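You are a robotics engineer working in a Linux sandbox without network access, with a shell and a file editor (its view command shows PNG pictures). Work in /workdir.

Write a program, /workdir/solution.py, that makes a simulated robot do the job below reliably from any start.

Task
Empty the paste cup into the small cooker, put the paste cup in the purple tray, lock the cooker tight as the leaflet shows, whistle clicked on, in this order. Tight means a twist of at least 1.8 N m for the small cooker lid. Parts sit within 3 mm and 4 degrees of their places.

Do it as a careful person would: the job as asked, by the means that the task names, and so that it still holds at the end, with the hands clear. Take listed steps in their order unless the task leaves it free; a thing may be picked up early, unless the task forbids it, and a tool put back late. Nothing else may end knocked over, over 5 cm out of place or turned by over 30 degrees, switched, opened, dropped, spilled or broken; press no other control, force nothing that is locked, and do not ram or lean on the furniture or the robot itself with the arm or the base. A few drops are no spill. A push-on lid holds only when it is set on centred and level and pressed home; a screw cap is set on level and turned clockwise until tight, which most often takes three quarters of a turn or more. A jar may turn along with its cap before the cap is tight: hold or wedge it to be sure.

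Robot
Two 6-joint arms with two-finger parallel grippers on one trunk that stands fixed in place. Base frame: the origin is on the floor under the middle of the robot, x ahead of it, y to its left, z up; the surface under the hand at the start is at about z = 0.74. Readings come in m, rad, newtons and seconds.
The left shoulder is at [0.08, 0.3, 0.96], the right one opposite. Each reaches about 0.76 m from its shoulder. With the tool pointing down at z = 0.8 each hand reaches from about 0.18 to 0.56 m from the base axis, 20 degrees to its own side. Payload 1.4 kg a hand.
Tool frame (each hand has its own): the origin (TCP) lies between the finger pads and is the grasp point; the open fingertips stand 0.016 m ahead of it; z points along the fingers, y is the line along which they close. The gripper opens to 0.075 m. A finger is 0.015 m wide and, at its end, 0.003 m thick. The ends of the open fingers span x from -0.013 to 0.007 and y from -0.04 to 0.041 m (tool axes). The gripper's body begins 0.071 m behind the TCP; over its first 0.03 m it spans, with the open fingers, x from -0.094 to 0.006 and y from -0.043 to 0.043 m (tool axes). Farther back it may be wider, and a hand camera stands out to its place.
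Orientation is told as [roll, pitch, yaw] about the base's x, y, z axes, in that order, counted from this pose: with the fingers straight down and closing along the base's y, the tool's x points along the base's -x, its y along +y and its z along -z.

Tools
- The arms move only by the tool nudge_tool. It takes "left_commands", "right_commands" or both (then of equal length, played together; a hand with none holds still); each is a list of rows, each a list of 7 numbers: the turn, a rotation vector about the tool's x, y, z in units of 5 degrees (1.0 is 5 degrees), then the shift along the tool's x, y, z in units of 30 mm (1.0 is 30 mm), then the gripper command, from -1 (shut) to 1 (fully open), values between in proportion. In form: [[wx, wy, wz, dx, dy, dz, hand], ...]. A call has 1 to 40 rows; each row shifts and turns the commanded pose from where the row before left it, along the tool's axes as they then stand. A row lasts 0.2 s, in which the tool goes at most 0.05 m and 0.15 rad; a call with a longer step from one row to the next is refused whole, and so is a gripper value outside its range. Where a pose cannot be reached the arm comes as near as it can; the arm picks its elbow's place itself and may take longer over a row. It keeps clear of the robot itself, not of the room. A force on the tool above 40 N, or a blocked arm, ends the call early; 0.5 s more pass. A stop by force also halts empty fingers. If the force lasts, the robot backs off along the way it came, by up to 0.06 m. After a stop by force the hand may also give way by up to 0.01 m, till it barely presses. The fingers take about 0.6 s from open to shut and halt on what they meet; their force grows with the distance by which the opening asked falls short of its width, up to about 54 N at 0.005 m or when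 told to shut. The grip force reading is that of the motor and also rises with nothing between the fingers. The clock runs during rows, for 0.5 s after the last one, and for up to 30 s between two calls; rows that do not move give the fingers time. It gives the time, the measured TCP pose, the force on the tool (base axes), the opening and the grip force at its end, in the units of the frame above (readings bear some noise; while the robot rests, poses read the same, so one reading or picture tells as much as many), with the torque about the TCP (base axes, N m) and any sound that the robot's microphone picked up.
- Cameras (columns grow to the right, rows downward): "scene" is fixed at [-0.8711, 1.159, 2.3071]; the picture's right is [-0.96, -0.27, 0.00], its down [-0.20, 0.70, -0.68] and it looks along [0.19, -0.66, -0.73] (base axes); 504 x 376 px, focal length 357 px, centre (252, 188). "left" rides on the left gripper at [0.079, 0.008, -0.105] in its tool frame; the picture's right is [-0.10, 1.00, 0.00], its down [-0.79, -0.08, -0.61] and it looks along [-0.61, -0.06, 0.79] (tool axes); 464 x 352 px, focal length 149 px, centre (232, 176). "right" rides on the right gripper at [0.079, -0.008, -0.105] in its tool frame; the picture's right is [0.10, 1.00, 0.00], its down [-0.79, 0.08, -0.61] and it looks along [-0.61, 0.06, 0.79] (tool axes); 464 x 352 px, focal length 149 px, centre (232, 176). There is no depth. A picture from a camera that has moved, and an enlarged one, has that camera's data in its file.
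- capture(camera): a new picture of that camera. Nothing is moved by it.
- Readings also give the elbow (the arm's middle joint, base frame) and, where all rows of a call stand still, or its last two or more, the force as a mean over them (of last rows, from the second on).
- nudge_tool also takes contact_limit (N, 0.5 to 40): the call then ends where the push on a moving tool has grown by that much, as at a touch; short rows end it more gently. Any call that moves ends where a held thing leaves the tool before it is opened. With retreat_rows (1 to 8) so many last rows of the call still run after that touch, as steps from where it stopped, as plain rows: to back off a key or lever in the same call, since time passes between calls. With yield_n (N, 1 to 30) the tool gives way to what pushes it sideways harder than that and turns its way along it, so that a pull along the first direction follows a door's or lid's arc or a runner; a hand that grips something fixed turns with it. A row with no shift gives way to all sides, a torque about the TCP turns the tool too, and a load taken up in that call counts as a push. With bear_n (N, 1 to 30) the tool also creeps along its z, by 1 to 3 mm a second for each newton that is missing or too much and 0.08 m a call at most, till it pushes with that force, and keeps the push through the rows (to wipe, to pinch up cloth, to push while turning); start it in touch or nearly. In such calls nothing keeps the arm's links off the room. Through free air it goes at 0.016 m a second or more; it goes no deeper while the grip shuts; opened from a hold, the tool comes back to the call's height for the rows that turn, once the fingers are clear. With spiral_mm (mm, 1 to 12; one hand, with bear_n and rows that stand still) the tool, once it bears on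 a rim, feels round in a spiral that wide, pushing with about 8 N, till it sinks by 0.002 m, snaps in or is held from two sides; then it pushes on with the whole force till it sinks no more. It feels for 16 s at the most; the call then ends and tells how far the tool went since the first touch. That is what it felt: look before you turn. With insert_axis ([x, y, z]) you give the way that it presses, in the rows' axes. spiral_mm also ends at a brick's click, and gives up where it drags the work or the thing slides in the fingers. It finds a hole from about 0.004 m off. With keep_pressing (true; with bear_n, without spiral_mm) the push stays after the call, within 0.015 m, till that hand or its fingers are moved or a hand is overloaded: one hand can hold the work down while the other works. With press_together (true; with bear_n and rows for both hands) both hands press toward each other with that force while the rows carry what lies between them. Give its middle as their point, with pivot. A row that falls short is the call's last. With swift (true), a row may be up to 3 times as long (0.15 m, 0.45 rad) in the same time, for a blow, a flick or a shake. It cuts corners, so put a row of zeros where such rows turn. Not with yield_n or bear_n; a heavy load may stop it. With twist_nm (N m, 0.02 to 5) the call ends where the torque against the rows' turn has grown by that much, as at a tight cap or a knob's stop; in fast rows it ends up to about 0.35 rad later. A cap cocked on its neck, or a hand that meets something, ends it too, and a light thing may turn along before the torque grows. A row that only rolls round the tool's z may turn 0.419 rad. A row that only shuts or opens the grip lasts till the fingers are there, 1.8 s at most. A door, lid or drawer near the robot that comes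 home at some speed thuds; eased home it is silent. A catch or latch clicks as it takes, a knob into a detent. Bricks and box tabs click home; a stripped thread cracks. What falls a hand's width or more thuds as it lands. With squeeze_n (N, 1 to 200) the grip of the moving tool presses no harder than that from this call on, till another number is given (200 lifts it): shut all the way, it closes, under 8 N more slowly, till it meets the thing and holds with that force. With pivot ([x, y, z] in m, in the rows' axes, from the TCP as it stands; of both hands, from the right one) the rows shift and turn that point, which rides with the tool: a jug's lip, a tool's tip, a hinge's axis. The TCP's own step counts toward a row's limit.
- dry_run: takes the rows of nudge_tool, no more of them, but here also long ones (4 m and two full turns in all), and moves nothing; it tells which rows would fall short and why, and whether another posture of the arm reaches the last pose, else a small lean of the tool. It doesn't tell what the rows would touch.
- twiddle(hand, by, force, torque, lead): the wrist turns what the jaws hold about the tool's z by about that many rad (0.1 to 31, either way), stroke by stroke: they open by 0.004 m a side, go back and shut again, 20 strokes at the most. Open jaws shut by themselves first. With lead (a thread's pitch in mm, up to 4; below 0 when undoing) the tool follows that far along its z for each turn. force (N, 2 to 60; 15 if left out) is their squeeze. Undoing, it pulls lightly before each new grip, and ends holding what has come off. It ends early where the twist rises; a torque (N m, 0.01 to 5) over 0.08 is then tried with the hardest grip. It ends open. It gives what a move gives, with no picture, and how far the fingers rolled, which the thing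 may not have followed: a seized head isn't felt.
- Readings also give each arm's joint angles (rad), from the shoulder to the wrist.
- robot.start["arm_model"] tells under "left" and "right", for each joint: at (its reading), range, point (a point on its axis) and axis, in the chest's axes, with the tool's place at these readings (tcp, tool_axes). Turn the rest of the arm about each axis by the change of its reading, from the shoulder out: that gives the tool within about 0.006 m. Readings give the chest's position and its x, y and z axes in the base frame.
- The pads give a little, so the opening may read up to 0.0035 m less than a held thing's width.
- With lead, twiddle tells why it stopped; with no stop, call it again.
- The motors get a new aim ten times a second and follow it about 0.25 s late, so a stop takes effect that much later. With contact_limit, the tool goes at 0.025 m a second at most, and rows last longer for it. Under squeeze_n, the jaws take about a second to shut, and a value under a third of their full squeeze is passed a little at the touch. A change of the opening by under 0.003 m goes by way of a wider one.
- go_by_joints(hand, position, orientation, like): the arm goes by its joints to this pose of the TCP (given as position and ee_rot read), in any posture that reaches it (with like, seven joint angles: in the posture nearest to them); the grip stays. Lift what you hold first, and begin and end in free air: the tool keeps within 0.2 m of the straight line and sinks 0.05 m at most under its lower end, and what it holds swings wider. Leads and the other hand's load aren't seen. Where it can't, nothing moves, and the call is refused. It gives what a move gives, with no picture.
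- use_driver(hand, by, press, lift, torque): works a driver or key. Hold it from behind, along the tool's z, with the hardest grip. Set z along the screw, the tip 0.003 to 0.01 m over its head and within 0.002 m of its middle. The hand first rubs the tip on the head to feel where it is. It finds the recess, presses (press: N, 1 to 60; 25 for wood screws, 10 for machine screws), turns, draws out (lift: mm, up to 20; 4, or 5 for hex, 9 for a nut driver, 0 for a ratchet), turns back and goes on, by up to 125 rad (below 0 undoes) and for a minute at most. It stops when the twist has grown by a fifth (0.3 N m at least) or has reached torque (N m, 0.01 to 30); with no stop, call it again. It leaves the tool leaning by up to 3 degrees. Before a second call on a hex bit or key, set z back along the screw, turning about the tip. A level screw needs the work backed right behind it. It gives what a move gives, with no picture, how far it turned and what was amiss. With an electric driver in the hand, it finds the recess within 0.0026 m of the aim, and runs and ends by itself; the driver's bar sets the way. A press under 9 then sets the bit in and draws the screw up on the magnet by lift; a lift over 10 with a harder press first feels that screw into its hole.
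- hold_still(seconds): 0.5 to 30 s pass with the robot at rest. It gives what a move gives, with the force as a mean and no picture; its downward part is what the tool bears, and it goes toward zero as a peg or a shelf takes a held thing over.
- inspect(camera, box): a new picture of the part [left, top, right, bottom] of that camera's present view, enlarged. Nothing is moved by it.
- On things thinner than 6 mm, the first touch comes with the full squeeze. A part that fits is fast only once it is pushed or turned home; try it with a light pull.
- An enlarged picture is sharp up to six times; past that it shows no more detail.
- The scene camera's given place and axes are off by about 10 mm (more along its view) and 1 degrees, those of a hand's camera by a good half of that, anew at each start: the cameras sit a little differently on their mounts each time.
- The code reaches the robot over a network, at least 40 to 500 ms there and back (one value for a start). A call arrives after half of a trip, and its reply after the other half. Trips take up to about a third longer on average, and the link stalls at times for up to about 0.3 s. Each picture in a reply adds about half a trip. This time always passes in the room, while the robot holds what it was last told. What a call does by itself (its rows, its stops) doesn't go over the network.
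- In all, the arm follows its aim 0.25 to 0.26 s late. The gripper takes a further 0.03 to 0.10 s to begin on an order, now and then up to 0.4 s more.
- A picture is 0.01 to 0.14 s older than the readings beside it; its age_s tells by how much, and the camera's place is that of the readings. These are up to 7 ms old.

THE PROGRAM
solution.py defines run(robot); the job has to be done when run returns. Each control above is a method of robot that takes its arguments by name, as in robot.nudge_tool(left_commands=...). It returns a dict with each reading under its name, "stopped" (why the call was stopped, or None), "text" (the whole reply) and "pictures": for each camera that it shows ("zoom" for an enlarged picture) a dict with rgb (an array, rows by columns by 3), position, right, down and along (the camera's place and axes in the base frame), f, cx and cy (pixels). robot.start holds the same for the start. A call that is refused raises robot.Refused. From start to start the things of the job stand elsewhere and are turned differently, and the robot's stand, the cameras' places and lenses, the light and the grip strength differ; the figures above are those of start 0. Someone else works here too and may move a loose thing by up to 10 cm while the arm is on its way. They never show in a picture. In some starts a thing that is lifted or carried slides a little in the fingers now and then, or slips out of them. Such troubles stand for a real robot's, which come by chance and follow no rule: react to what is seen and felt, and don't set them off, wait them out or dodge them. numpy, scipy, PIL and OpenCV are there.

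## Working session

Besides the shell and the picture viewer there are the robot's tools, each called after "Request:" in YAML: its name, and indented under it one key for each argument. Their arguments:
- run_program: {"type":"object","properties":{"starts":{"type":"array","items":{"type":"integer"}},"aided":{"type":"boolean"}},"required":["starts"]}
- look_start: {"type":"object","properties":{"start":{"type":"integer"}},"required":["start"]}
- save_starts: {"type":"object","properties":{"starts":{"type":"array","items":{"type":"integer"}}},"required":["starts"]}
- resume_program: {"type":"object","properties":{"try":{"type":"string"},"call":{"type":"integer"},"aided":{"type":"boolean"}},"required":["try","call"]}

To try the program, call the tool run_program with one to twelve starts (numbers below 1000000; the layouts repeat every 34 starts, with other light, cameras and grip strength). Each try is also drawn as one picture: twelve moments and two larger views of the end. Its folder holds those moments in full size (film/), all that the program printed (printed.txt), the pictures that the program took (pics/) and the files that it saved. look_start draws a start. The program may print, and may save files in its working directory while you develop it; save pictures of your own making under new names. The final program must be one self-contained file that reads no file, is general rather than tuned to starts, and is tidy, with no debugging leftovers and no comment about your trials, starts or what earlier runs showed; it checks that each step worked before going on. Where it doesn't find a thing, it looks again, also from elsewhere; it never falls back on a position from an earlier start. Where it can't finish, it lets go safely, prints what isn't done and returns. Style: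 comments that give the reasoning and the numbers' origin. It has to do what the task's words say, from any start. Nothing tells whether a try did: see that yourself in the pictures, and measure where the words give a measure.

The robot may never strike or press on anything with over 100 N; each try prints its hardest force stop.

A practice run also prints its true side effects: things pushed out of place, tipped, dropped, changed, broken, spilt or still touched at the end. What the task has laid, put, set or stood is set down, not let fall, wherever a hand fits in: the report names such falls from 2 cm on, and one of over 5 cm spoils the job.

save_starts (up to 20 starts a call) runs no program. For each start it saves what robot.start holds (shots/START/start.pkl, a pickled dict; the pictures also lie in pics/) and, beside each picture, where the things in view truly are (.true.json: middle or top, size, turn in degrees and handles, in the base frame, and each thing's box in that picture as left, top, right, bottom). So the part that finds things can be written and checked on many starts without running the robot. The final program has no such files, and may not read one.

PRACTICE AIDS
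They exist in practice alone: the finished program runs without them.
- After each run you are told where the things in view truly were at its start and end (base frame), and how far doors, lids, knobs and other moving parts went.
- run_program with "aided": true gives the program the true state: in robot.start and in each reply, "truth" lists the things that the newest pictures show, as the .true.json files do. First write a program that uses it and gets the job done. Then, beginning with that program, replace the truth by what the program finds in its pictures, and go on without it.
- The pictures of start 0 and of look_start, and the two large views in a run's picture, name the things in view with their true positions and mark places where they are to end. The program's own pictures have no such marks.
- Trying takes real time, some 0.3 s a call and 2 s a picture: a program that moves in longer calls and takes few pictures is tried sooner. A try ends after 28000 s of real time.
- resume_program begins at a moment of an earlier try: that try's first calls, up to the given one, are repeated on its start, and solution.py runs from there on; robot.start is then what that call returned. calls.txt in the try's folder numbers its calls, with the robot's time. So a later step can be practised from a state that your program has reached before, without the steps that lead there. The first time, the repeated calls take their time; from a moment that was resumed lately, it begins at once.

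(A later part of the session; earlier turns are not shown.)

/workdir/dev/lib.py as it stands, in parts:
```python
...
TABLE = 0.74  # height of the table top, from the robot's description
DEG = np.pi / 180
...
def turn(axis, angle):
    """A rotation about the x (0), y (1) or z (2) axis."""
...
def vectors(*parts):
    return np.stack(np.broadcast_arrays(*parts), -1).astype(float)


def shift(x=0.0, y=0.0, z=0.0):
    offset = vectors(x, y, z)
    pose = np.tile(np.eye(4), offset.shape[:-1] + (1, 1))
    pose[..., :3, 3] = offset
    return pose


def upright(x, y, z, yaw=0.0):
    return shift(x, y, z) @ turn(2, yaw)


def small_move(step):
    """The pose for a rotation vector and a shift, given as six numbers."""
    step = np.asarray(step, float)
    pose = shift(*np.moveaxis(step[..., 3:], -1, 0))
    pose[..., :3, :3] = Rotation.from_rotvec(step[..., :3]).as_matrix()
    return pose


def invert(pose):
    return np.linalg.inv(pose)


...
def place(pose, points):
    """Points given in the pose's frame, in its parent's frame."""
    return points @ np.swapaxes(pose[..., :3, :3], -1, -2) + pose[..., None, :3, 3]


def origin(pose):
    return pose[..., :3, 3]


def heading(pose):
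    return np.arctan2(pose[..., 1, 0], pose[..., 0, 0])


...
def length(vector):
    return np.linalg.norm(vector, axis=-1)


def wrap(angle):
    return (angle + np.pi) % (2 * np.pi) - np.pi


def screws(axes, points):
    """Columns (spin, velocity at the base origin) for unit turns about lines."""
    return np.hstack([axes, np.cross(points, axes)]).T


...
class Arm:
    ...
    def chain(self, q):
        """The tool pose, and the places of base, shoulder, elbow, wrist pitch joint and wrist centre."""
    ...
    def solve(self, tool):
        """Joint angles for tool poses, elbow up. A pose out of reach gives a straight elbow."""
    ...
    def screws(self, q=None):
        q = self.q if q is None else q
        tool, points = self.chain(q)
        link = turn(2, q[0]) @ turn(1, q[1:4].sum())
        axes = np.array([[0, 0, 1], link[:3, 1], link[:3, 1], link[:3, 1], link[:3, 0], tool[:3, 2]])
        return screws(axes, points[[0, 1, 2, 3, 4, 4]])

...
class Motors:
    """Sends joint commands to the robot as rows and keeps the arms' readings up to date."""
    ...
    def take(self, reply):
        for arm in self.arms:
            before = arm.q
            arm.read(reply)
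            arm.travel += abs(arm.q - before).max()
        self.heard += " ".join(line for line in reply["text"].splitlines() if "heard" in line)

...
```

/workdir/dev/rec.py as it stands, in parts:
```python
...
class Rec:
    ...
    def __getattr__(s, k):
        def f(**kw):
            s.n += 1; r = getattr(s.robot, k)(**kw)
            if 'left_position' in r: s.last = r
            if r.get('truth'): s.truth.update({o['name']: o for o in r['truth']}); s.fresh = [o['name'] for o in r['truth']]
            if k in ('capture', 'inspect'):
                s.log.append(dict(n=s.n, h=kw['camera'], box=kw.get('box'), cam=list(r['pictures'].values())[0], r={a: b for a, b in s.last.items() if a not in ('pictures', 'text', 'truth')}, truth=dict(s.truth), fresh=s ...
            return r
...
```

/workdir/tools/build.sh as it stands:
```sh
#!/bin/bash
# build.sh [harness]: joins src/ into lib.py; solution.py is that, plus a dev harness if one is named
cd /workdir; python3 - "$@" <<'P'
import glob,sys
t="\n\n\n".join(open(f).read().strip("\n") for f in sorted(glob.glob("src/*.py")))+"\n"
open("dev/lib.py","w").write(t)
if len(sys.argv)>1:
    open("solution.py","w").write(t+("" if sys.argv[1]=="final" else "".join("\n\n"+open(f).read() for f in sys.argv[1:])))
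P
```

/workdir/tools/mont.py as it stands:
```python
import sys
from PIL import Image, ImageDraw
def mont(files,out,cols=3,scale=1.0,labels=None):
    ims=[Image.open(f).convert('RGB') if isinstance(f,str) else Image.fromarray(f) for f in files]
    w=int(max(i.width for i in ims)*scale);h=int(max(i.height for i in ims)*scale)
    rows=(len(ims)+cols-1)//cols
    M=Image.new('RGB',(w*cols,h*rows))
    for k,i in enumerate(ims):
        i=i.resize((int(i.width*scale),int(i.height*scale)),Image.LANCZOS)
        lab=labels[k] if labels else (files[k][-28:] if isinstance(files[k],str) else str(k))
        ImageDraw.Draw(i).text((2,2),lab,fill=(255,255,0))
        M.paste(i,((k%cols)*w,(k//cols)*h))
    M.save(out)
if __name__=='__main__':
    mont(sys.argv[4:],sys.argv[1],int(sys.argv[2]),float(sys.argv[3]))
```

View /workdir/tmp/m.png

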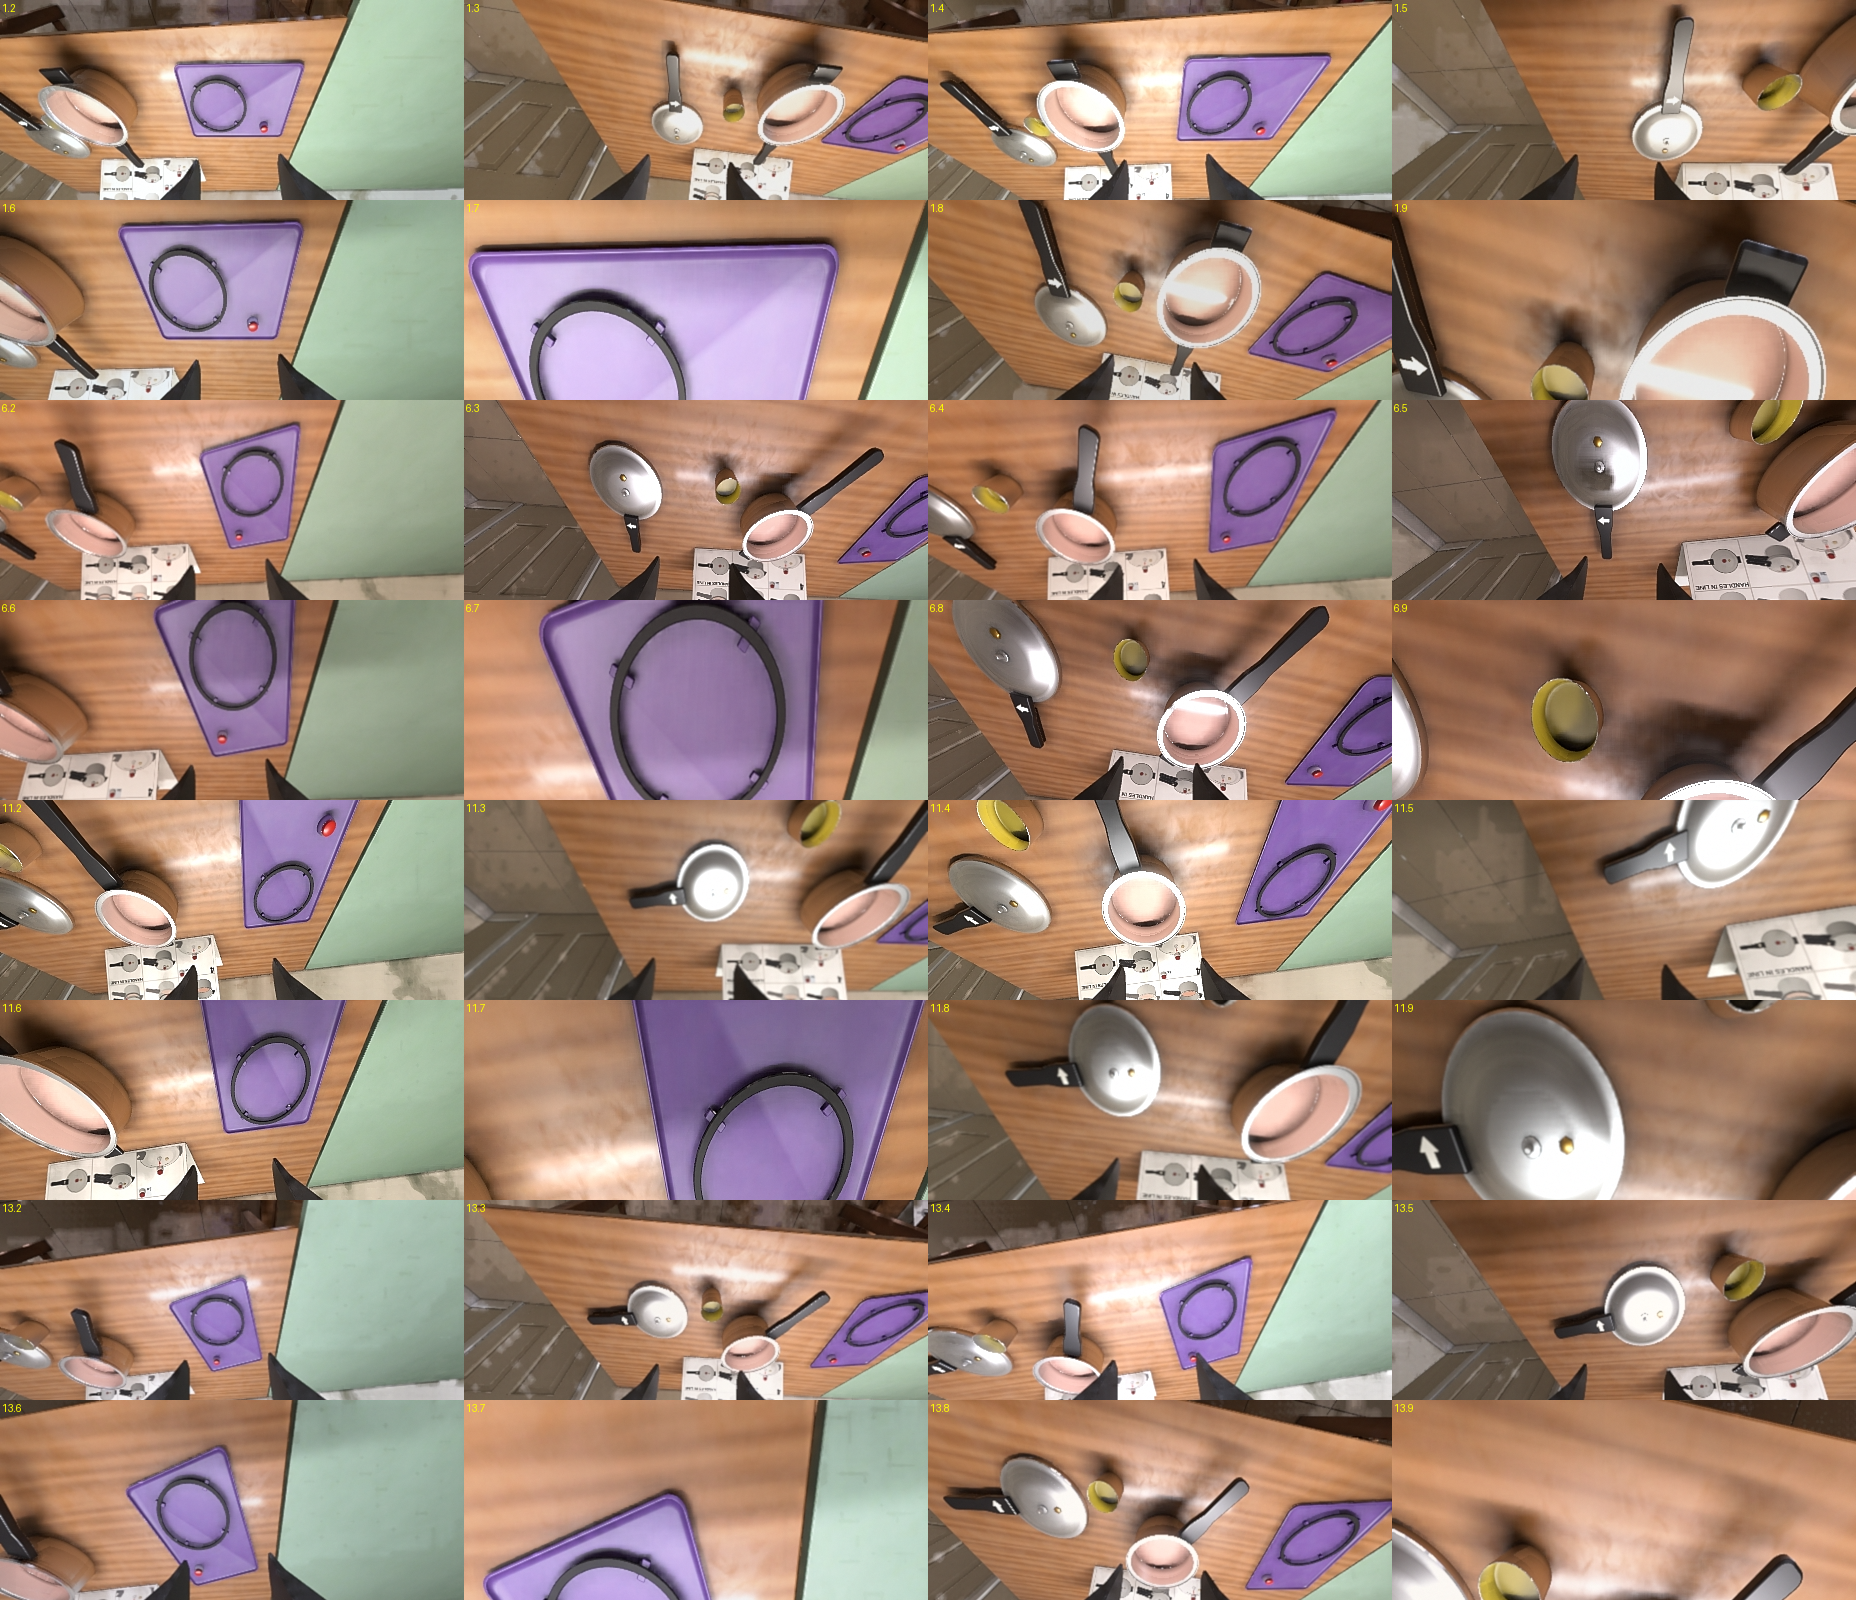

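```bash
cd /workdir/src && cat > 30_things.py <<'EOF'
# -------------------------------------------------------------------- things
# Each thing has its frame at the middle of its foot, with x along its handle. Sizes are the parts' own,
# measured on them.

GREY, PURPLE, YELLOW, RED, DARK, WHITE, ANY = range(7)  # colour features; ANY stands for no expectation


def ring(radius, z, count):
    angle = (np.arange(count) + 0.5) * 2 * np.pi / count
    return vectors(radius * np.cos(angle), radius * np.sin(angle), z)


class Drum:
    """An upright cylinder, or a ring if it has a hole."""

    def __init__(self, radius, low, high, hole=-1.0):
        self.radius, self.low, self.high, self.hole = radius, low, high, hole

    def sideways(self, x, y):
        out = np.hypot(x, y)
        return np.maximum(out - self.radius, self.hole - out)

    def distance(self, points):
        side = self.sideways(points[..., 0], points[..., 1])
        level = np.maximum(points[..., 2] - self.high, self.low - points[..., 2])
        return np.hypot(np.maximum(side, 0), np.maximum(level, 0)) + np.minimum(np.maximum(side, level), 0)

    def skin(self):
        count = int(self.radius / 0.003) + 6
        return np.vstack([ring(self.radius, z, count) for z in (self.low, self.high)])


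class Block(Drum):
    """A box, given by its spans along x and y."""

    def __init__(self, xs, ys, low, high):
        self.xs, self.ys, self.low, self.high = xs, ys, low, high

    def sideways(self, x, y):
        x, y = np.maximum(self.xs[0] - x, x - self.xs[1]), np.maximum(self.ys[0] - y, y - self.ys[1])
        return np.hypot(np.maximum(x, 0), np.maximum(y, 0)) + np.minimum(np.maximum(x, y), 0)

    def skin(self):
        return np.array(list(itertools.product(np.linspace(*self.xs, 6), self.ys, (self.low, self.high))))


# An outline is a function of the eye's place in the thing's frame. It gives one row for each edge point:
# the point, the outward normal, the tangent, the feature found inside, and how far inside to test it.

def edge_rows(points, normals, tangents, feature, inset):
    points, normals, tangents = np.broadcast_arrays(points, normals, tangents)
    return np.hstack([points, normals, tangents, np.tile([feature, inset], (len(points), 1))])


def wall(points, normals, high, feature, inset):
    """An upright wall's outline is its foot where it faces the eye, and its top where it faces away."""
    def outline(eye):
        facing = ((eye - points) * normals).sum(1) > 0
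        seen = np.c_[points[:, :2], np.where(facing == (eye[2] > points[:, 2]), points[:, 2], high)]
        return edge_rows(seen, normals, np.cross([0, 0, 1], normals), feature, inset)
    return outline


def circle(radius, low, high, feature, inset, count=60, hole=False):
    return wall(ring(radius, low, count), ring(-1.0 if hole else 1.0, 0, count), high, feature, inset)


def border(corners, feature, inset, spacing=0.008):
    """A wall through corners (x, y, low, high) that run anticlockwise, and its mirror image about x."""
    corners, points, normals = np.array(corners), [], []
    for a, b in zip(corners, corners[1:]):
        count = int(length((b - a)[:2]) / spacing) + 1
        points += [a + (b - a) * (i + 0.5) / count for i in range(count)]
        normals += [np.array([b[1] - a[1], a[0] - b[0], 0]) / length((b - a)[:2])] * count
    points, normals = np.vstack([points, np.multiply(points, [1, -1, 1, 1])]), np.array(normals)
    return wall(points[:, :3], np.vstack([normals, normals * [1, -1, 1]]), points[:, 3], feature, inset)


def flanks(radius, low, high, feature, count=5):
    """The two upright lines at which a cylinder's side turns away from the eye."""
    def outline(eye):
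        half = np.arccos(min(radius / length(eye[:2]), 1))
        angle = np.arctan2(eye[1], eye[0]) + np.repeat([-half, half], count)
        normals = vectors(np.cos(angle), np.sin(angle), 0)
        points = radius * normals + vectors(0, 0, np.tile(np.linspace(low, high, count), 2))
        rows = edge_rows(points, normals, [0, 0, 1], feature, min(radius, 0.004))
        return rows if length(eye[:2]) > 0.6 * abs(eye[2] - high) + radius else rows[:0]  # too short from above
    return outline


class Thing:
    """A part with its shape for planning (`solids`), for finding (`spots`) and for measuring (`edges`).

    `spots` are (feature, points, weight) that do not depend on how it is turned. `pose` is relative to
    `parent`: an arm's tool, another thing, or None for the base frame.
    """

    def __init__(self, name, solids, spots, edges, turns=False, weight=0.0, centre=(0, 0, 0)):
        self.name, self.solids, self.spots, self.edges, self.turns = name, solids, spots, edges, turns
        self.weight, self.centre = weight, np.array([centre], float)
        self.pose, self.parent = None, None
        self.skin = np.vstack([solid.skin() for solid in solids]) if solids else None

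    def world(self):
        if self.parent is None:
            return self.pose
        return (self.parent.tool() if isinstance(self.parent, Arm) else self.parent.world()) @ self.pose

    def holder(self):
        return self.parent if isinstance(self.parent, Arm) else None

    def outline(self, eye):
        return np.vstack([edge(eye) for edge in self.edges])

    def distance(self, points):
        return np.min([solid.distance(points) for solid in self.solids], axis=0)


TRAY_FLOOR = 0.004
GASKET_REST = 0.014  # the gasket waits on four posts in the tray
GASKET_RADIUS = 0.0768  # of the middle of its section
GASKET_SEAT = 0.105  # the ledge inside the pot's rim
LID_SEAT = 0.098  # the skirt of a seated lid reaches 10 mm below the pot's rim
WHISTLE_SEAT = 0.037  # above the lid's foot
HANDLE_END = 0.214


def make_things():
    pot = Thing(
        "pot",
        [Drum(0.0765, 0, 0.1), Drum(0.0845, 0.097, 0.108), Block((0.075, HANDLE_END), (-0.016, 0.016), 0.065, 0.086),
         Block((-0.106, -0.075), (-0.025, 0.025), 0.07, 0.088)],
        [(GREY, ring(0.079, 0.107, 24), 1), (GREY, ring(0.06, 0.107, 12), -0.4), (GREY, ring(0.098, 0.107, 16), -0.6)],
        [circle(0.0845, 0.104, 0.108, GREY, 0.004), circle(0.0733, 0.105, 0.105, GREY, 0.004, hole=True),
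         border([(HANDLE_END, 0, 0.065, 0.086), (HANDLE_END, 0.012, 0.065, 0.086), (0.2, 0.015, 0.065, 0.086),
                 (0.13, 0.013, 0.065, 0.086)], GREY, 0.006)],
        turns=True)
    lid = Thing(
        "lid",
        [Drum(0.0895, 0, 0.017), Drum(0.055, 0.01, 0.025), Drum(0.004, 0.02, 0.05),
         Block((0.06, 0.115), (-0.0195, 0.0195), 0.015, 0.038), Block((0.105, HANDLE_END), (-0.015, 0.015), 0, 0.038)],
        [(GREY, ring(0.04, 0.025, 8), 0.4), (GREY, ring(0.074, 0.018, 20), 0.6), (GREY, ring(0.108, 0.006, 24), -1)],
        [circle(0.089, 0.014, 0.015, GREY, 0.005, 72),
         border([(HANDLE_END, 0, 0.02, 0.038), (HANDLE_END, 0.012, 0.02, 0.038), (0.2, 0.015, 0.02, 0.038),
                 (0.13, 0.013, 0.02, 0.038)], GREY, 0.006)],
        turns=True, weight=3.2, centre=(0.03, 0, 0.02))
    gasket = Thing(
        "gasket", [Drum(0.0805, 0, 0.006, hole=0.073)],
        [(DARK, ring(GASKET_RADIUS, 0.003, 24), 1), (DARK, ring(0.063, 0.003, 12), -0.5),
         (DARK, ring(0.09, 0.003, 12), -0.5)],
        [circle(0.0805, 0, 0.006, DARK, 0.0035), circle(0.073, 0, 0.006, DARK, 0.0035, hole=True)], weight=0.2)
    cup = Thing(
        "cup", [Drum(0.028, 0, 0.072)],
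        [(YELLOW, ring(0.02, 0.072, 12), 1), (YELLOW, ring(0.038, 0.072, 12), -1)],
        [circle(0.0275, 0.072, 0.072, YELLOW, 0.004, 40), flanks(0.027, 0.01, 0.06, ANY)],
        weight=1.0, centre=(0, 0, 0.03))
    whistle = Thing(
        "whistle", [Drum(0.014, 0, 0.031)],
        [(RED, ring(0.006, 0.029, 6), 1), (RED, ring(0.024, 0.025, 10), -1)],
        [circle(0.011, 0.022, 0.031, RED, 0.004, 24), flanks(0.011, 0.023, 0.029, RED, 3),
         flanks(0.014, 0.004, 0.016, ANY, 4)], weight=0.6, centre=(0, 0, 0.015))
    tray = Thing(
        "tray",
        [Block((-0.11, 0.11), (-0.155, 0.155), 0, TRAY_FLOOR)]
        + [Block((x - 0.003, x + 0.003), (-0.155, 0.155), 0, 0.014) for x in (-0.107, 0.107)]
        + [Block((-0.11, 0.11), (y - 0.003, y + 0.003), 0, 0.014) for y in (-0.152, 0.152)],
        [(PURPLE, ring(0.04, 0, 6), 0.3), (PURPLE, ring(0.095, 0, 12), 0.5), (PURPLE, ring(0.14, 0, 16), 0.5),
         (PURPLE, ring(0.2, 0, 16), -1)],
        [border([(0.11, 0, 0.004, 0.014), (0.11, 0.14, 0.004, 0.014)], PURPLE, 0.006, 0.012),
         border([(0.095, 0.155, 0.004, 0.014), (-0.095, 0.155, 0.004, 0.014)], PURPLE, 0.006, 0.012),
         border([(-0.11, 0.14, 0.004, 0.014), (-0.11, 0, 0.004, 0.014)], PURPLE, 0.006, 0.012)],
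        turns=True)
    # The leaflet faces the robot and leans back from its foot. It is only ever an obstacle.
    across = np.linspace(-0.2, 0.2, 15)
    leaflet = Thing(
        "leaflet", [Block((x, 0.2), (-0.23, 0.23), 0, top) for x, top in ((0, 0.09), (0.03, 0.18), (0.06, 0.27))],
        [(WHITE, vectors(0.004, across, 0.008), 0.5), (WHITE, vectors(0.02, across, 0.04), 0.5),
         (WHITE, vectors(-0.012, across, 0), -0.7), (WHITE, vectors(0.004, [-0.23, 0.23], 0.008), -0.3)], [])
    return tray, lid, pot, cup, gasket, whistle, leaflet


# A finger's section at some heights along the tool's z: its thickness at the camera's side (x = 5.6 mm)
# and the x of its far edge, in mm.
FINGER_Z = np.array([-62, -41, -33, -25, -17, -9, -1, 7, 13.4, 15.5])
FINGER_THICKNESS = np.array([22, 20.3, 17, 13.6, 10.1, 7.1, 5.8, 4.3, 3.1, 1.5])
FINGER_FAR = np.array([-85, -55, -47.3, -40.8, -34.3, -28.1, -21.5, -13.4, -6.9, -4.4])


def finger_edges(width, side, z):
    """Points on a finger's outer near edge, inner near edge and far edge."""
    inner = width * 500 - 0.12
    return [vectors(x, side * y, z) / 1000 for x, y in (
        (5.6, inner + np.interp(z, FINGER_Z, FINGER_THICKNESS)), (5.6, inner),
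        (np.interp(z, FINGER_Z, FINGER_FAR), inner + 0.041 * (15 - z)))]


def make_fingers(arm):
    """The fingers as a thing of known place, by which the camera's mount is calibrated."""
    def outline(_):
        rows = []
        for side in (-1, 1):
            near = finger_edges(arm.width, side, np.linspace(-38, 12.5, 30))[0]
            far = finger_edges(arm.width, side, np.linspace(-23, 12, 22))[2]
            tip = vectors(0.0051, side * (arm.width / 2 + np.array([0.0006, 0.0009, 0.0012])), 0.016)
            for points, normal in ((near, [0, side, 0]), (far, [0, -side, 0]), (tip, [0, 0, 1])):
                rows.append(edge_rows(points, normal, np.gradient(points, axis=0) * 1000, DARK, 0.0015))
        return np.vstack(rows)
    fingers = Thing("fingers", [], [], [outline])
    fingers.pose, fingers.parent = np.eye(4), arm
    return fingers


def balls(points, radius):
    return np.c_[points, np.full(len(points), radius)]


def hand_parts(width):
    """The hand as convex groups of balls (x, y, z, radius) in tool axes; the fingers come first."""
    parts = []
    for side in (-1, 1):
        outer, inner, far = finger_edges(width, side, FINGER_Z)
        parts.append(balls(np.vstack([outer, inner, far, (outer + far)[:5] / 2]), 0.0005))
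    body = itertools.product(np.linspace(-0.08, -0.008, 4), np.linspace(-0.04, 0.04, 4), [-0.085])
    return parts + [balls(np.array(list(body)), 0.017), balls(vectors(-0.044, 0, [-0.115, -0.14, -0.166]), 0.034),
                    np.array([[0.086, 0, -0.113, 0.02], [0.055, 0, -0.125, 0.01], [0.025, 0, -0.125, 0.01]])]


def link_parts(joints):
    """Upper arm, forearm and wrist link as rows of balls in the base frame."""
    parts = []
    for first, count, radius in ((1, 5, 0.04), (2, 7, 0.035), (3, 2, 0.038)):
        a, b = joints[..., first:first + 1, :], joints[..., first + 1:first + 2, :]
        points = a + (b - a) * np.linspace(0, 1, count)[:, None]
        parts.append(np.concatenate([points, np.full(points.shape[:-1] + (1,), radius)], -1))
    return parts


def arm_parts(arm, q, width):
    tool, joints = arm.chain(q)
    moved = [np.concatenate([place(tool, part[:, :3]), np.broadcast_to(part[:, 3:], q.shape[:-1] + (len(part), 1))], -1)
             for part in hand_parts(width)]
    return moved + link_parts(joints)
EOF
cat > 40_vision.py <<'EOF'
# -------------------------------------------------------------------- vision

class Picture:
    """A hand camera's picture, its colour features, and the parts of it that the arms cover."""

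    def __init__(self, data, arm, arms):
        self.arm, self.focal, self.centre = arm, data["f"], np.array([data["cx"], data["cy"]])
        rgb = data["rgb"].astype(np.float32)
        self.size = np.array(rgb.shape[1::-1])
        self.colour = cv2.GaussianBlur(np.sqrt(rgb / 255), (0, 0), 0.7)
        # Log ratios of the channels do not change with brightness; the added 12 calms the noise in the dark.
        # Wood has red/blue near e^0.8 and red/green near e^0.45; a colour cast moves these by about 0.1.
        red, green, blue = np.moveaxis(np.log(cv2.GaussianBlur(rgb, (0, 0), 0.8) + 12), -1, 0)
        greenish, bright = green - (red + blue) / 2, np.maximum(np.maximum(red, green), blue)
        grey = np.clip((0.5 - np.hypot(red - blue, 1.7 * greenish)) / 0.35, 0, 1)
        self.features = np.clip(np.dstack([
            grey, (blue - green - 0.08) / 0.25, (greenish - 0.1) / 0.2, (red - green - 0.6) / 0.3,
            (5.3 - bright) / 1.3, grey * (bright - 4.5) / 0.5, 0 * grey]), 0, 1)
        self.free = np.ones(rgb.shape[:2], np.uint8)
        for each in arms:
            for part in arm_parts(each, each.q, each.width)[:4 if each is arm else None]:
                self.cover(part, 0.002 if each is arm else 0.008)

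    def cover(self, part, margin):
        corners = np.array(list(itertools.product((-0.75, 0.75), repeat=3)))
        points = (part[:, None, :3] + (part[:, None, 3:] + margin) * corners).reshape(-1, 3)
        pixels, depth = self.project(invert(self.arm.camera()), points)
        if (depth > 0.02).sum() > 2:
            cv2.fillConvexPoly(self.free, cv2.convexHull(pixels[depth > 0.02].astype(np.int32)), 0)

    def project(self, view, points):
        """Pixels and depths of points; `view` is their frame as seen from the camera."""
        points = place(view, points)
        depth = points[..., 2]
        return self.centre + self.focal * points[..., :2] / np.maximum(depth, 0.005)[..., None], depth

    def index(self, pixels):
        column, row = np.moveaxis(np.clip(pixels, 0, self.size - 1).astype(int), -1, 0)
        return row, column

    def shows(self, pixels, masked=True):
        inside = ((pixels > 2) & (pixels < self.size - 2)).all(-1)
        return inside & (self.free[self.index(pixels)] > 0) if masked else inside

    def feature(self, pixels, which):
        return self.features[(*self.index(pixels), np.asarray(which, int))]

    def spot_score(self, view, spots):
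        """How well the colours fit a thing at each of many places; zero where too little of it shows."""
        score, enough = 0, True
        for which, points, weight in spots:
            pixels, _ = self.project(view, points)
            shown = self.shows(pixels)
            score = score + weight * (self.feature(pixels, which) * shown).sum(-1) / np.maximum(shown.sum(-1), 1)
            enough = enough & (shown.mean(-1) > 0.55)
        return score * enough

    def contrast(self, view, rows, wide=1.0):
        """How much more of its feature lies inside each edge point than outside it."""
        step = rows[:, 3:6] * rows[:, 10:] * wide
        inner, outer = (self.project(view, rows[:, :3] + way * step)[0] for way in (-1, 1))
        change = length(self.colour[self.index(inner)] - self.colour[self.index(outer)])
        return self.feature(inner, rows[:, 9]) - self.feature(outer, rows[:, 9]) + np.minimum(change, 0.25)

    def find_edges(self, view, rows, reach):
        """The best edge within `reach` pixels of each outline point: its pixel, normal and whether it is clear."""
        pixels, _ = self.project(view, rows[:, :3])
        outward, along = (self.project(view, rows[:, :3] + 1e-4 * rows[:, k:k + 3])[0] - pixels for k in (3, 6))
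        normal = along[:, ::-1] * [1, -1] / (length(along)[:, None] + 1e-12)
        normal *= np.sign((normal * outward).sum(1))[:, None]
        way = np.arange(-reach - 2, reach + 2.01, 0.5)
        line = pixels[:, None] + way[:, None] * normal[:, None]
        colour = cv2.remap(self.colour, (line - 0.5).astype(np.float32), None, cv2.INTER_LINEAR,
                           borderMode=cv2.BORDER_REPLICATE)
        slope = length(colour[:, 2:] - colour[:, :-2])
        before, here, after = slope[:, 2:-4], slope[:, 3:-3], slope[:, 4:-2]
        feature = self.feature(line, rows[:, 9:10])
        likely = np.clip(0.3 + 2 * (feature[:, :-8] - feature[:, 8:]), 0, 1)
        strength = np.sqrt(here) * likely * (here >= before) * (here >= after) * (here > 0.025)
        best = np.argmax(strength * np.exp(-0.7 * (way[4:-4] / reach)**2), axis=1)
        before, here, after, strength = (v[np.arange(len(rows)), best] for v in (before, here, after, strength))
        offset = way[4:-4][best] + 0.25 * (before - after) / np.minimum(before - 2 * here + after, -1e-9)
        return pixels + offset[:, None] * normal, normal, strength > 0.02


def adjoint(pose):
    """Turns a small move in the pose's own axes into spin and velocity at the base origin."""
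    axes = pose[:3, :3]
    return np.hstack([screws(axes.T, origin(pose)), np.vstack([0 * axes, axes])])


def spread(tilt, yaw, sideways, height):
    """A pose's standard deviations, from degrees and mm."""
    return np.array([tilt * DEG, tilt * DEG, yaw * DEG, sideways / 1000, sideways / 1000, height / 1000])


class World:
    """What is known of the things, the joint offsets and the camera mounts: one Kalman filter.

    The motors' readings are off by degrees, but the things have known sizes and stand on a level table.
    So each picture tells both where a thing is and how the camera, and with it the hand, truly stands.
    """

    def __init__(self, motors):
        self.robot, self.arms = motors.robot, motors.arms
        self.things = make_things()
        self.tray, self.lid, self.pot, self.cup, self.gasket, self.whistle, self.leaflet = self.things
        keys = [*self.things, *itertools.product(self.arms, ("joints", "mount"))]
        self.slot = {key: slice(6 * i, 6 * i + 6) for i, key in enumerate(keys)}
        self.cov = np.zeros((6 * len(keys), 6 * len(keys)))
        self.random = np.random.default_rng(0)
        for arm in self.arms:
            # The stated errors: 2 to 6 degrees for the hand, about 5 mm and 0.5 degrees for its camera.
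            self.loosen((arm, "joints"), np.full(6, 1.8 * DEG))
            self.loosen((arm, "mount"), spread(0.4, 0.4, 3.5, 6))

    def loosen(self, key, deviation):
        self.cov[self.slot[key], self.slot[key]] += np.diag(np.square(deviation))

    def put(self, thing, pose, deviation, parent=None):
        """Start a thing's estimate anew at a pose in the base frame."""
        thing.parent, thing.pose = parent, np.eye(4)
        thing.pose = invert(thing.world()) @ pose
        self.cov[self.slot[thing]] = self.cov[:, self.slot[thing]] = 0
        self.loosen(thing, deviation * [1, 1, thing.turns, 1, 1, 1])

    def motion(self, body):
        """How an arm's tool or a thing moves with each number of the state."""
        motion = np.zeros((6, len(self.cov)))
        if isinstance(body, Arm):
            motion[:, self.slot[body, "joints"]] = body.screws()
        elif body is not None:
            motion = self.motion(body.parent)
            if body in self.slot:
                motion[:, self.slot[body]] = adjoint(body.world())
        return motion

    def view_motion(self, arm, thing):
        """How a thing moves before a camera with each number of the state, in the thing's own axes."""
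        camera = self.motion(arm)
        camera[:, self.slot[arm, "mount"]] = adjoint(arm.camera())
        return adjoint(invert(thing.world())) @ (self.motion(thing) - camera)

    def view_cov(self, arm, thing):
        motion = self.view_motion(arm, thing)
        return motion @ self.cov @ motion.T

    def state(self):
        return [(arm.offset, arm.mount) for arm in self.arms], [thing.pose for thing in self.things]

    def set_state(self, state, change):
        for arm, (offset, mount) in zip(self.arms, state[0]):
            offset = offset + change[self.slot[arm, "joints"]]
            arm.q, arm.offset = arm.q + offset - arm.offset, offset
            arm.mount = mount @ small_move(change[self.slot[arm, "mount"]])
        for thing, pose in zip(self.things, state[1]):
            thing.pose = None if pose is None else pose @ small_move(change[self.slot[thing]])

    def visible(self, picture, thing, pose):
        """The outline rows of a thing at a pose that nothing hides, and their share of all rows."""
        eye = origin(picture.arm.camera())
        rows = thing.outline(place(invert(pose), eye[None])[0])
        pixels, depth = picture.project(invert(picture.arm.camera()) @ pose, rows[:, :3])
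        shown = picture.shows(pixels, masked=bool(thing.solids)) & (depth > 0.02)
        points = place(pose, rows[:, :3])
        towards = (eye - points) / length(eye - points)[:, None]
        rays = points[:, None] + towards[:, None] * np.r_[0.006:0.06:0.004, 0.06:0.2:0.008][:, None]
        front = ((eye - rays) * towards[:, None]).sum(-1) > 0
        for other in self.things if thing.solids else ():
            if other.pose is not None and other not in (self.tray, self.leaflet):
                gap = other.distance(place(invert(pose if other is thing else other.world()), rays))
                shown &= ~(front & (gap < (-0.002 if other is thing else 0.001))).any(1)
        return rows[shown], shown.mean()

    def match(self, picture, thing, pose, cov):
        """Search near a pose for the one whose outline fits the colours best. Gives it and its score."""
        rows, share = self.visible(picture, thing, pose)
        if share < 0.2:
            return pose, 0.0
        view, rows = invert(picture.arm.camera()) @ pose, rows[::1 + len(rows) // 100]
        values, axes = np.linalg.eigh(cov)
        scale = axes * np.sqrt(np.maximum(values, 0))
        # Cross-entropy search in units of the expected error, which also costs a little score.
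        mean, root = np.zeros(6), 1.3 * np.eye(6)
        for count in (900, 500, 300, 200, 200):
            tries = mean + self.random.normal(size=(count, 6)) @ root.T
            scores = picture.contrast(view @ small_move(tries @ scale.T), rows).mean(1)
            best = tries[np.argsort(0.004 * length(tries)**2 - scores)[:count // 15]]
            mean, root = best.mean(0), 1.15 * np.linalg.cholesky(np.cov(best.T) + 1e-6 * np.eye(6))
        return pose @ small_move(scale @ best[0]), picture.contrast(view @ small_move(scale @ best[0]), rows).mean()

    def fit(self, picture, thing, pose):
        """Update the filter from a thing's edges, first sought around `pose`. Gives the share that fits."""
        arm, state, change = picture.arm, self.state(), np.zeros(len(self.cov))
        rows, _ = self.visible(picture, thing, pose)
        view = invert(arm.camera()) @ pose
        if len(rows) < 12:
            return 0.0
        blur = max(1.0, 0.0007 * picture.focal / np.median(picture.project(view, rows[:, :3])[1]))
        for reach in np.array([3, 3, 2, 2, 1.5, 1.5]) * blur:
            pixels, normal, clear = picture.find_edges(view, rows, reach)

            def misses(seen):
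                return ((pixels - picture.project(seen, rows[:, :3])[0]) * normal).sum(-1)

            # Edges are good to 0.3 px and shapes to 0.3 mm. Neighbouring points err alike, so a thing
            # counts as 30 points at most, and all of its edges may lie a little too far out together.
            noise = np.hypot(0.3, 0.0003 * picture.focal / picture.project(view, rows[:, :3])[1])
            weight = clear / (1 + (misses(view) / (0.4 * reach))**2) / noise**2 * min(1, 30 / len(rows))
            weights = np.diag(weight) - np.outer(weight, weight) / (weight.sum() + 1 / noise.mean()**2)
            for _ in range(2):
                view = invert(arm.camera()) @ thing.world()
                slopes = (misses(view) - misses(view @ small_move(1e-6 * np.eye(6)))).T / 1e-6
                slopes = slopes @ self.view_motion(arm, thing)
                gain = np.linalg.solve(np.eye(len(change)) + self.cov @ slopes.T @ weights @ slopes, self.cov)
                change = gain @ slopes.T @ weights @ (misses(view) + slopes @ change)
                self.set_state(state, change)
            view = invert(arm.camera()) @ thing.world()
        support = np.mean(clear & (abs(misses(view)) < blur))
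        surprise = change @ np.linalg.pinv(self.cov, hermitian=True, rcond=1e-12) @ change
        if support < 0.45 or surprise > 45:  # six free numbers should give about 6
            self.set_state(state, 0 * change)
            return 0.0
        self.cov = (gain + gain.T) / 2
        return support

    def shoot(self, arm, box=None):
        reply = self.robot.capture(camera=arm.name) if box is None else self.robot.inspect(camera=arm.name, box=box)
        for each in self.arms:
            # The readings' errors change somewhat with posture and load.
            self.loosen((each, "joints"), np.full(6, 0.25 * DEG * np.sqrt(min(each.travel, 1.5))))
            each.travel = 0.0
        return Picture(next(iter(reply["pictures"].values())), arm, self.arms)

    def calibrate(self, arm):
        """Measure the camera's mount from the outline of the open fingers."""
        picture, fingers = self.shoot(arm, [116, 120, 348, 296]), make_fingers(arm)
        pose, _ = self.match(picture, fingers, fingers.world(), self.view_cov(arm, fingers))
        return self.fit(picture, fingers, pose) > 0

    def track(self, picture, thing, slack=None):
        """Measure a thing close to where it is believed to be. `slack` is how far it may have shifted."""
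        if thing.pose is None:
            return False
        self.loosen(thing, (spread(0, 0.7, 1, 0) if slack is None else slack) * [1, 1, thing.turns, 1, 1, 1])
        pose, score = self.match(picture, thing, thing.world(), self.view_cov(picture.arm, thing))
        return score > 0.25 and self.fit(picture, thing, pose) > 0

    def candidates(self, picture, thing, height):
        """The few places on the table at which the colours fit a thing best."""
        xs, ys = np.arange(0.15, 0.85, 0.006), np.arange(-0.8, 0.75, 0.006)
        poses = shift(xs[:, None], ys, height)
        scores = picture.spot_score(invert(picture.arm.camera()) @ poses, thing.spots).astype(np.float32)
        peaks = np.argwhere((scores == cv2.dilate(scores, np.ones((11, 11)))) & (scores > max(0.2, scores.max() - 0.25)))
        return [poses[i, j] for i, j in sorted(peaks, key=lambda peak: -scores[tuple(peak)])[:3]]

    def rests(self, thing):
        """The heights at which a loose thing may stand."""
        above = {self.gasket: GASKET_REST, self.whistle: TRAY_FLOOR}
        return TABLE + above.get(thing, 0)

    def detect(self, picture, thing):
        """Search the whole picture for a thing and measure it; it may have been moved since it was last seen."""
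        poses = self.candidates(picture, thing, self.rests(thing))
        if not thing.edges:
            if poses:
                self.put(thing, poses[0], np.zeros(6))
            return bool(poses)
        before, unknown = (thing.pose, thing.parent, self.cov.copy()), spread(0.2, 5, 8, 0.3)
        camera, found = picture.arm.camera(), []
        for pose in poses:
            if thing.turns:
                turned = pose @ turn(2, np.arange(0, 360, 5) * DEG)
                outlines = [thing.outline(place(invert(each), origin(camera)[None])[0]) for each in turned]
                pose = turned[np.argmax([
                    (picture.contrast(view, rows, 1.5) * picture.shows(picture.project(view, rows[:, :3])[0])).sum()
                    for view, rows in zip(invert(camera) @ turned, outlines)])]
            self.put(thing, pose, unknown)
            cov = self.view_cov(picture.arm, thing)
            cov[3:5], cov[:, 3:5] = 0, 0  # the search has already taken up the camera's sideways error
            found.append(self.match(picture, thing, pose, cov + np.diag(unknown**2)))
            thing.pose, thing.parent, self.cov = before[0], before[1], before[2].copy()
        pose, score = max(found, key=lambda each: each[1], default=(None, 0))
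        if score < 0.45:
            return False
        if thing.pose is not None:
            # If it is still where it was, that also ties this camera to the earlier ones.
            self.loosen(thing, spread(0, 0.7 * thing.turns, 1, 0))
            if self.fit(picture, thing, pose):
                return True
        self.put(thing, upright(*origin(pose)[:2], self.rests(thing), heading(pose)), spread(0.2, 10, 50, 0.3))
        if self.fit(picture, thing, pose):
            return True
        thing.pose, thing.parent, self.cov = before
        return False
EOF
cd /workdir; cat > dev/dv.py <<'EOF'
"offline helpers"
import sys,pickle,time; sys.path[:0]=['/workdir/dev','/workdir/tools']
from lib import *
import lib
from mont import mont
np.set_printoptions(precision=4,suppress=True,linewidth=200)
NAMES={'tray':'purple tray','lid':'small cooker lid','pot':'small cooker','cup':'paste cup','gasket':'gasket','whistle':'red-topped whistle','leaflet':'leaflet'}
def true_pose(truth,name):
    o=truth.get(NAMES[name])
    if o is None: return None
    a=o['yaw']*DEG; off={'pot':0.054,'lid':0.0625}.get(name,0); x,y=o['centre'][0]-off*np.cos(a),o['centre'][1]-off*np.sin(a)
    if name=='leaflet': return upright(x-0.0965,y,.74,0)
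    return upright(x,y,o['foot_top_z'][0],a if name in('pot','lid','tray') else 0)
class Fake:
    def __init__(s,start): s.start=start; s.e=None
    def capture(s,**k): return {'pictures':{'x':s.e['cam']}}
    inspect=capture
def load(d):
    L=pickle.load(open(d+'/log.pkl','rb'))
    if isinstance(L,list): L=dict(log=L,start=pickle.load(open('/workdir/shots/%s/start.pkl'%d.split('start')[1],'rb')))
    F=Fake(L['start']); M=Motors(F); return L['log'],F,M,World(M)
def at(F,M,e): F.e=e; M.take({**e['r'],'text':''})
def dots(im,px,col,s,r=1.0):
    for u,v in px:
        if abs(u)<3000 and abs(v)<3000: cv2.circle(im,(int(round((u*s-.5)*16)),int(round((v*s-.5)*16))),int(r*16),col,-1,cv2.LINE_AA,4)
def overlay(W,pic,rgb,things,s=2,mask=True):
    im=cv2.resize(rgb,None,fx=s,fy=s,interpolation=cv2.INTER_CUBIC)
    if mask:
        m=cv2.resize(pic.free,None,fx=s,fy=s,interpolation=cv2.INTER_NEAREST); im[cv2.morphologyEx(m,cv2.MORPH_GRADIENT,np.ones((2,2)))>0]=(0,255,255)
    for t in things:
        if t.pose is None or not t.edges: continue
        rows,_=W.visible(pic,t,t.world())
        if len(rows): dots(im,pic.project(invert(pic.arm.camera())@t.world(),rows[:,:3])[0],(0,255,0),s)
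    return im
def err(t,truth):
    T=true_pose(truth,t.name)
    if t.pose is None or T is None: return '-'
    P=t.world(); d=(origin(P)-origin(T))*1e3; a=wrap(heading(P)-heading(T))/DEG
    if t.name=='tray': a=(a+90)%180-90
    return '%s(%.1f,%.1f,%.1f%s)'%(t.name[:3],*d,',%.1f'%a if t.turns else '')
EOF
cat > tmp/t1.py <<'EOF'
import sys; sys.path[:0]=['dev']
from dv import *
ims=[]
for s in sys.argv[1:]:
    log,F,M,W=load(f'runs/021_start{s}'); t0=time.time()
    for i,e in enumerate(log):
        at(F,M,e); arm=M.arms[e['h']=='right']
        if i<2:
            ok=W.calibrate(arm)
            if not ok: print('CAL FAILED',s,i)
            continue
        pic=W.shoot(arm); order=W.things if arm.side>0 else [W.lid,W.pot,W.cup,W.tray,W.gasket,W.whistle,W.leaflet]
        seen=[t for t in order if W.detect(pic,t)]
        print(s,i,e['h'][0],' '.join(err(t,log[-1]['truth']) for t in seen))
        ims.append(overlay(W,pic,e['cam']['rgb'],seen)[:420])
    print([(a.offset/DEG).round(1) for a in M.arms],time.time()-t0)
mont(ims[:8],'tmp/m.png',2,1)
EOF
tools/build.sh; python3 tmp/t1.py 6 1
```

```text
6 2 l tra(-2.1,-7.8,-0.1,-1.3) pot(-10.1,-14.6,0.0,-1.3) gas(-3.3,-6.2,0.0) lea(-8.5,-13.0,0.0)
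6 3 r lid(-0.1,-10.1,-0.1,1.3) pot(-1.6,-6.3,0.3,0.0) cup(-3.6,-7.5,-0.0) tra(-4.4,-1.3,-0.1,-0.1) whi(-2.5,-6.5,-0.0) lea(3.5,-13.0,0.0)
6 4 l tra(-5.3,-4.3,0.1,-1.5) lid(-20.2,-7.1,-0.3,-3.6) pot(-8.3,-7.8,0.3,-1.0) cup(-13.3,-7.4,0.1) gas(-1.7,-2.2,-0.0) whi(-3.5,-7.7,-0.2) lea(-8.5,-1.0,0.0)
6 5 r lid(-24.1,-10.4,-0.5,-1.5) cup(-17.4,-5.9,0.3) lea(93.5,-103.0,0.0)
6 6 l tra(-6.8,-4.2,-0.1,-1.6) gas(-6.3,-2.8,0.1) whi(-7.1,-7.5,-0.2) lea(-8.5,23.0,0.0)
6 7 l tra(-6.5,-3.8,-0.2,-1.2) gas(-5.0,-2.5,0.3) whi(-5.7,-6.9,-0.2) lea(-2.5,299.0,0.0)
6 8 r lid(-24.9,-10.3,-0.6,0.4) pot(-14.9,-8.0,0.7,-2.3) cup(-19.8,-5.6,0.2) tra(26.9,50.3,0.0,89.3) gas(-4.7,-6.2,0.1) whi(-5.7,-11.0,-0.3) lea(-8.5,-7.0,0.0)
6 9 r pot(-14.3,-8.6,0.4,95.6) cup(-20.2,-5.2,0.2) lea(-20.5,-25.0,0.0)
[array([-0.3,  0.5, -1.4,  3.4, -1.5, -0. ]), array([-1.1, -1.4,  3. ,  3.7, -0.9,  2.7])] 31.999058723449707
1 2 l tra(11.7,-15.7,-0.1,-2.0) lid(-4.2,-41.4,-0.0,-46.4) pot(-5.7,-17.4,0.1,-6.4) gas(8.0,-15.1,0.1) whi(13.2,-18.1,-0.0) lea(-0.5,-31.0,0.0)
1 3 r lid(15.8,-8.5,-0.1,-1.1) pot(11.5,-2.1,0.3,0.6) cup(11.3,-4.9,-0.0) tra(16.2,4.7,-0.1,-0.4) gas(15.4,-0.2,-0.0) lea(17.5,-13.0,0.0)
1 4 l tra(6.8,2.4,-0.0,0.4) lid(15.0,-4.7,-0.1,2.0) pot(6.6,0.7,0.3,-0.0) cup(8.8,-2.4,-0.1) gas(6.4,2.3,0.0) whi(6.5,2.4,-0.1) lea(11.5,11.0,0.0)
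1 5 r lid(10.3,-3.2,0.0,-0.9) cup(7.2,-0.2,-0.1) lea(11.5,11.0,0.0)
1 6 l tra(-1.1,8.5,-0.1,-0.2) gas(0.3,6.3,0.0) whi(0.5,6.6,-0.1) lea(5.5,-1.0,0.0)
1 7 l tra(-2.8,10.2,-0.1,-0.1) gas(-0.6,6.1,0.1) whi(-0.8,7.0,-0.0) lea(-174.5,377.0,0.0)
1 8 r lid(12.0,3.5,-0.2,-1.7) pot(3.4,3.8,0.5,0.9) cup(6.4,3.8,0.0) tra(-4.8,9.6,0.0,0.6) gas(-0.5,6.3,0.1) whi(-1.6,7.9,-0.1) lea(5.5,-1.0,0.0)
1 9 r lid(10.6,3.2,-0.3,-0.5) pot(3.9,3.8,0.7,0.9) cup(6.8,3.9,0.0) lea(-18.5,23.0,0.0)
[array([ 1.1, -0.2, -0.2,  1.8, -0.8, -2.3]), array([ 1.2,  0.1, -0.8, -0.9, -2.2, -0.6])] 30.782888174057007
```

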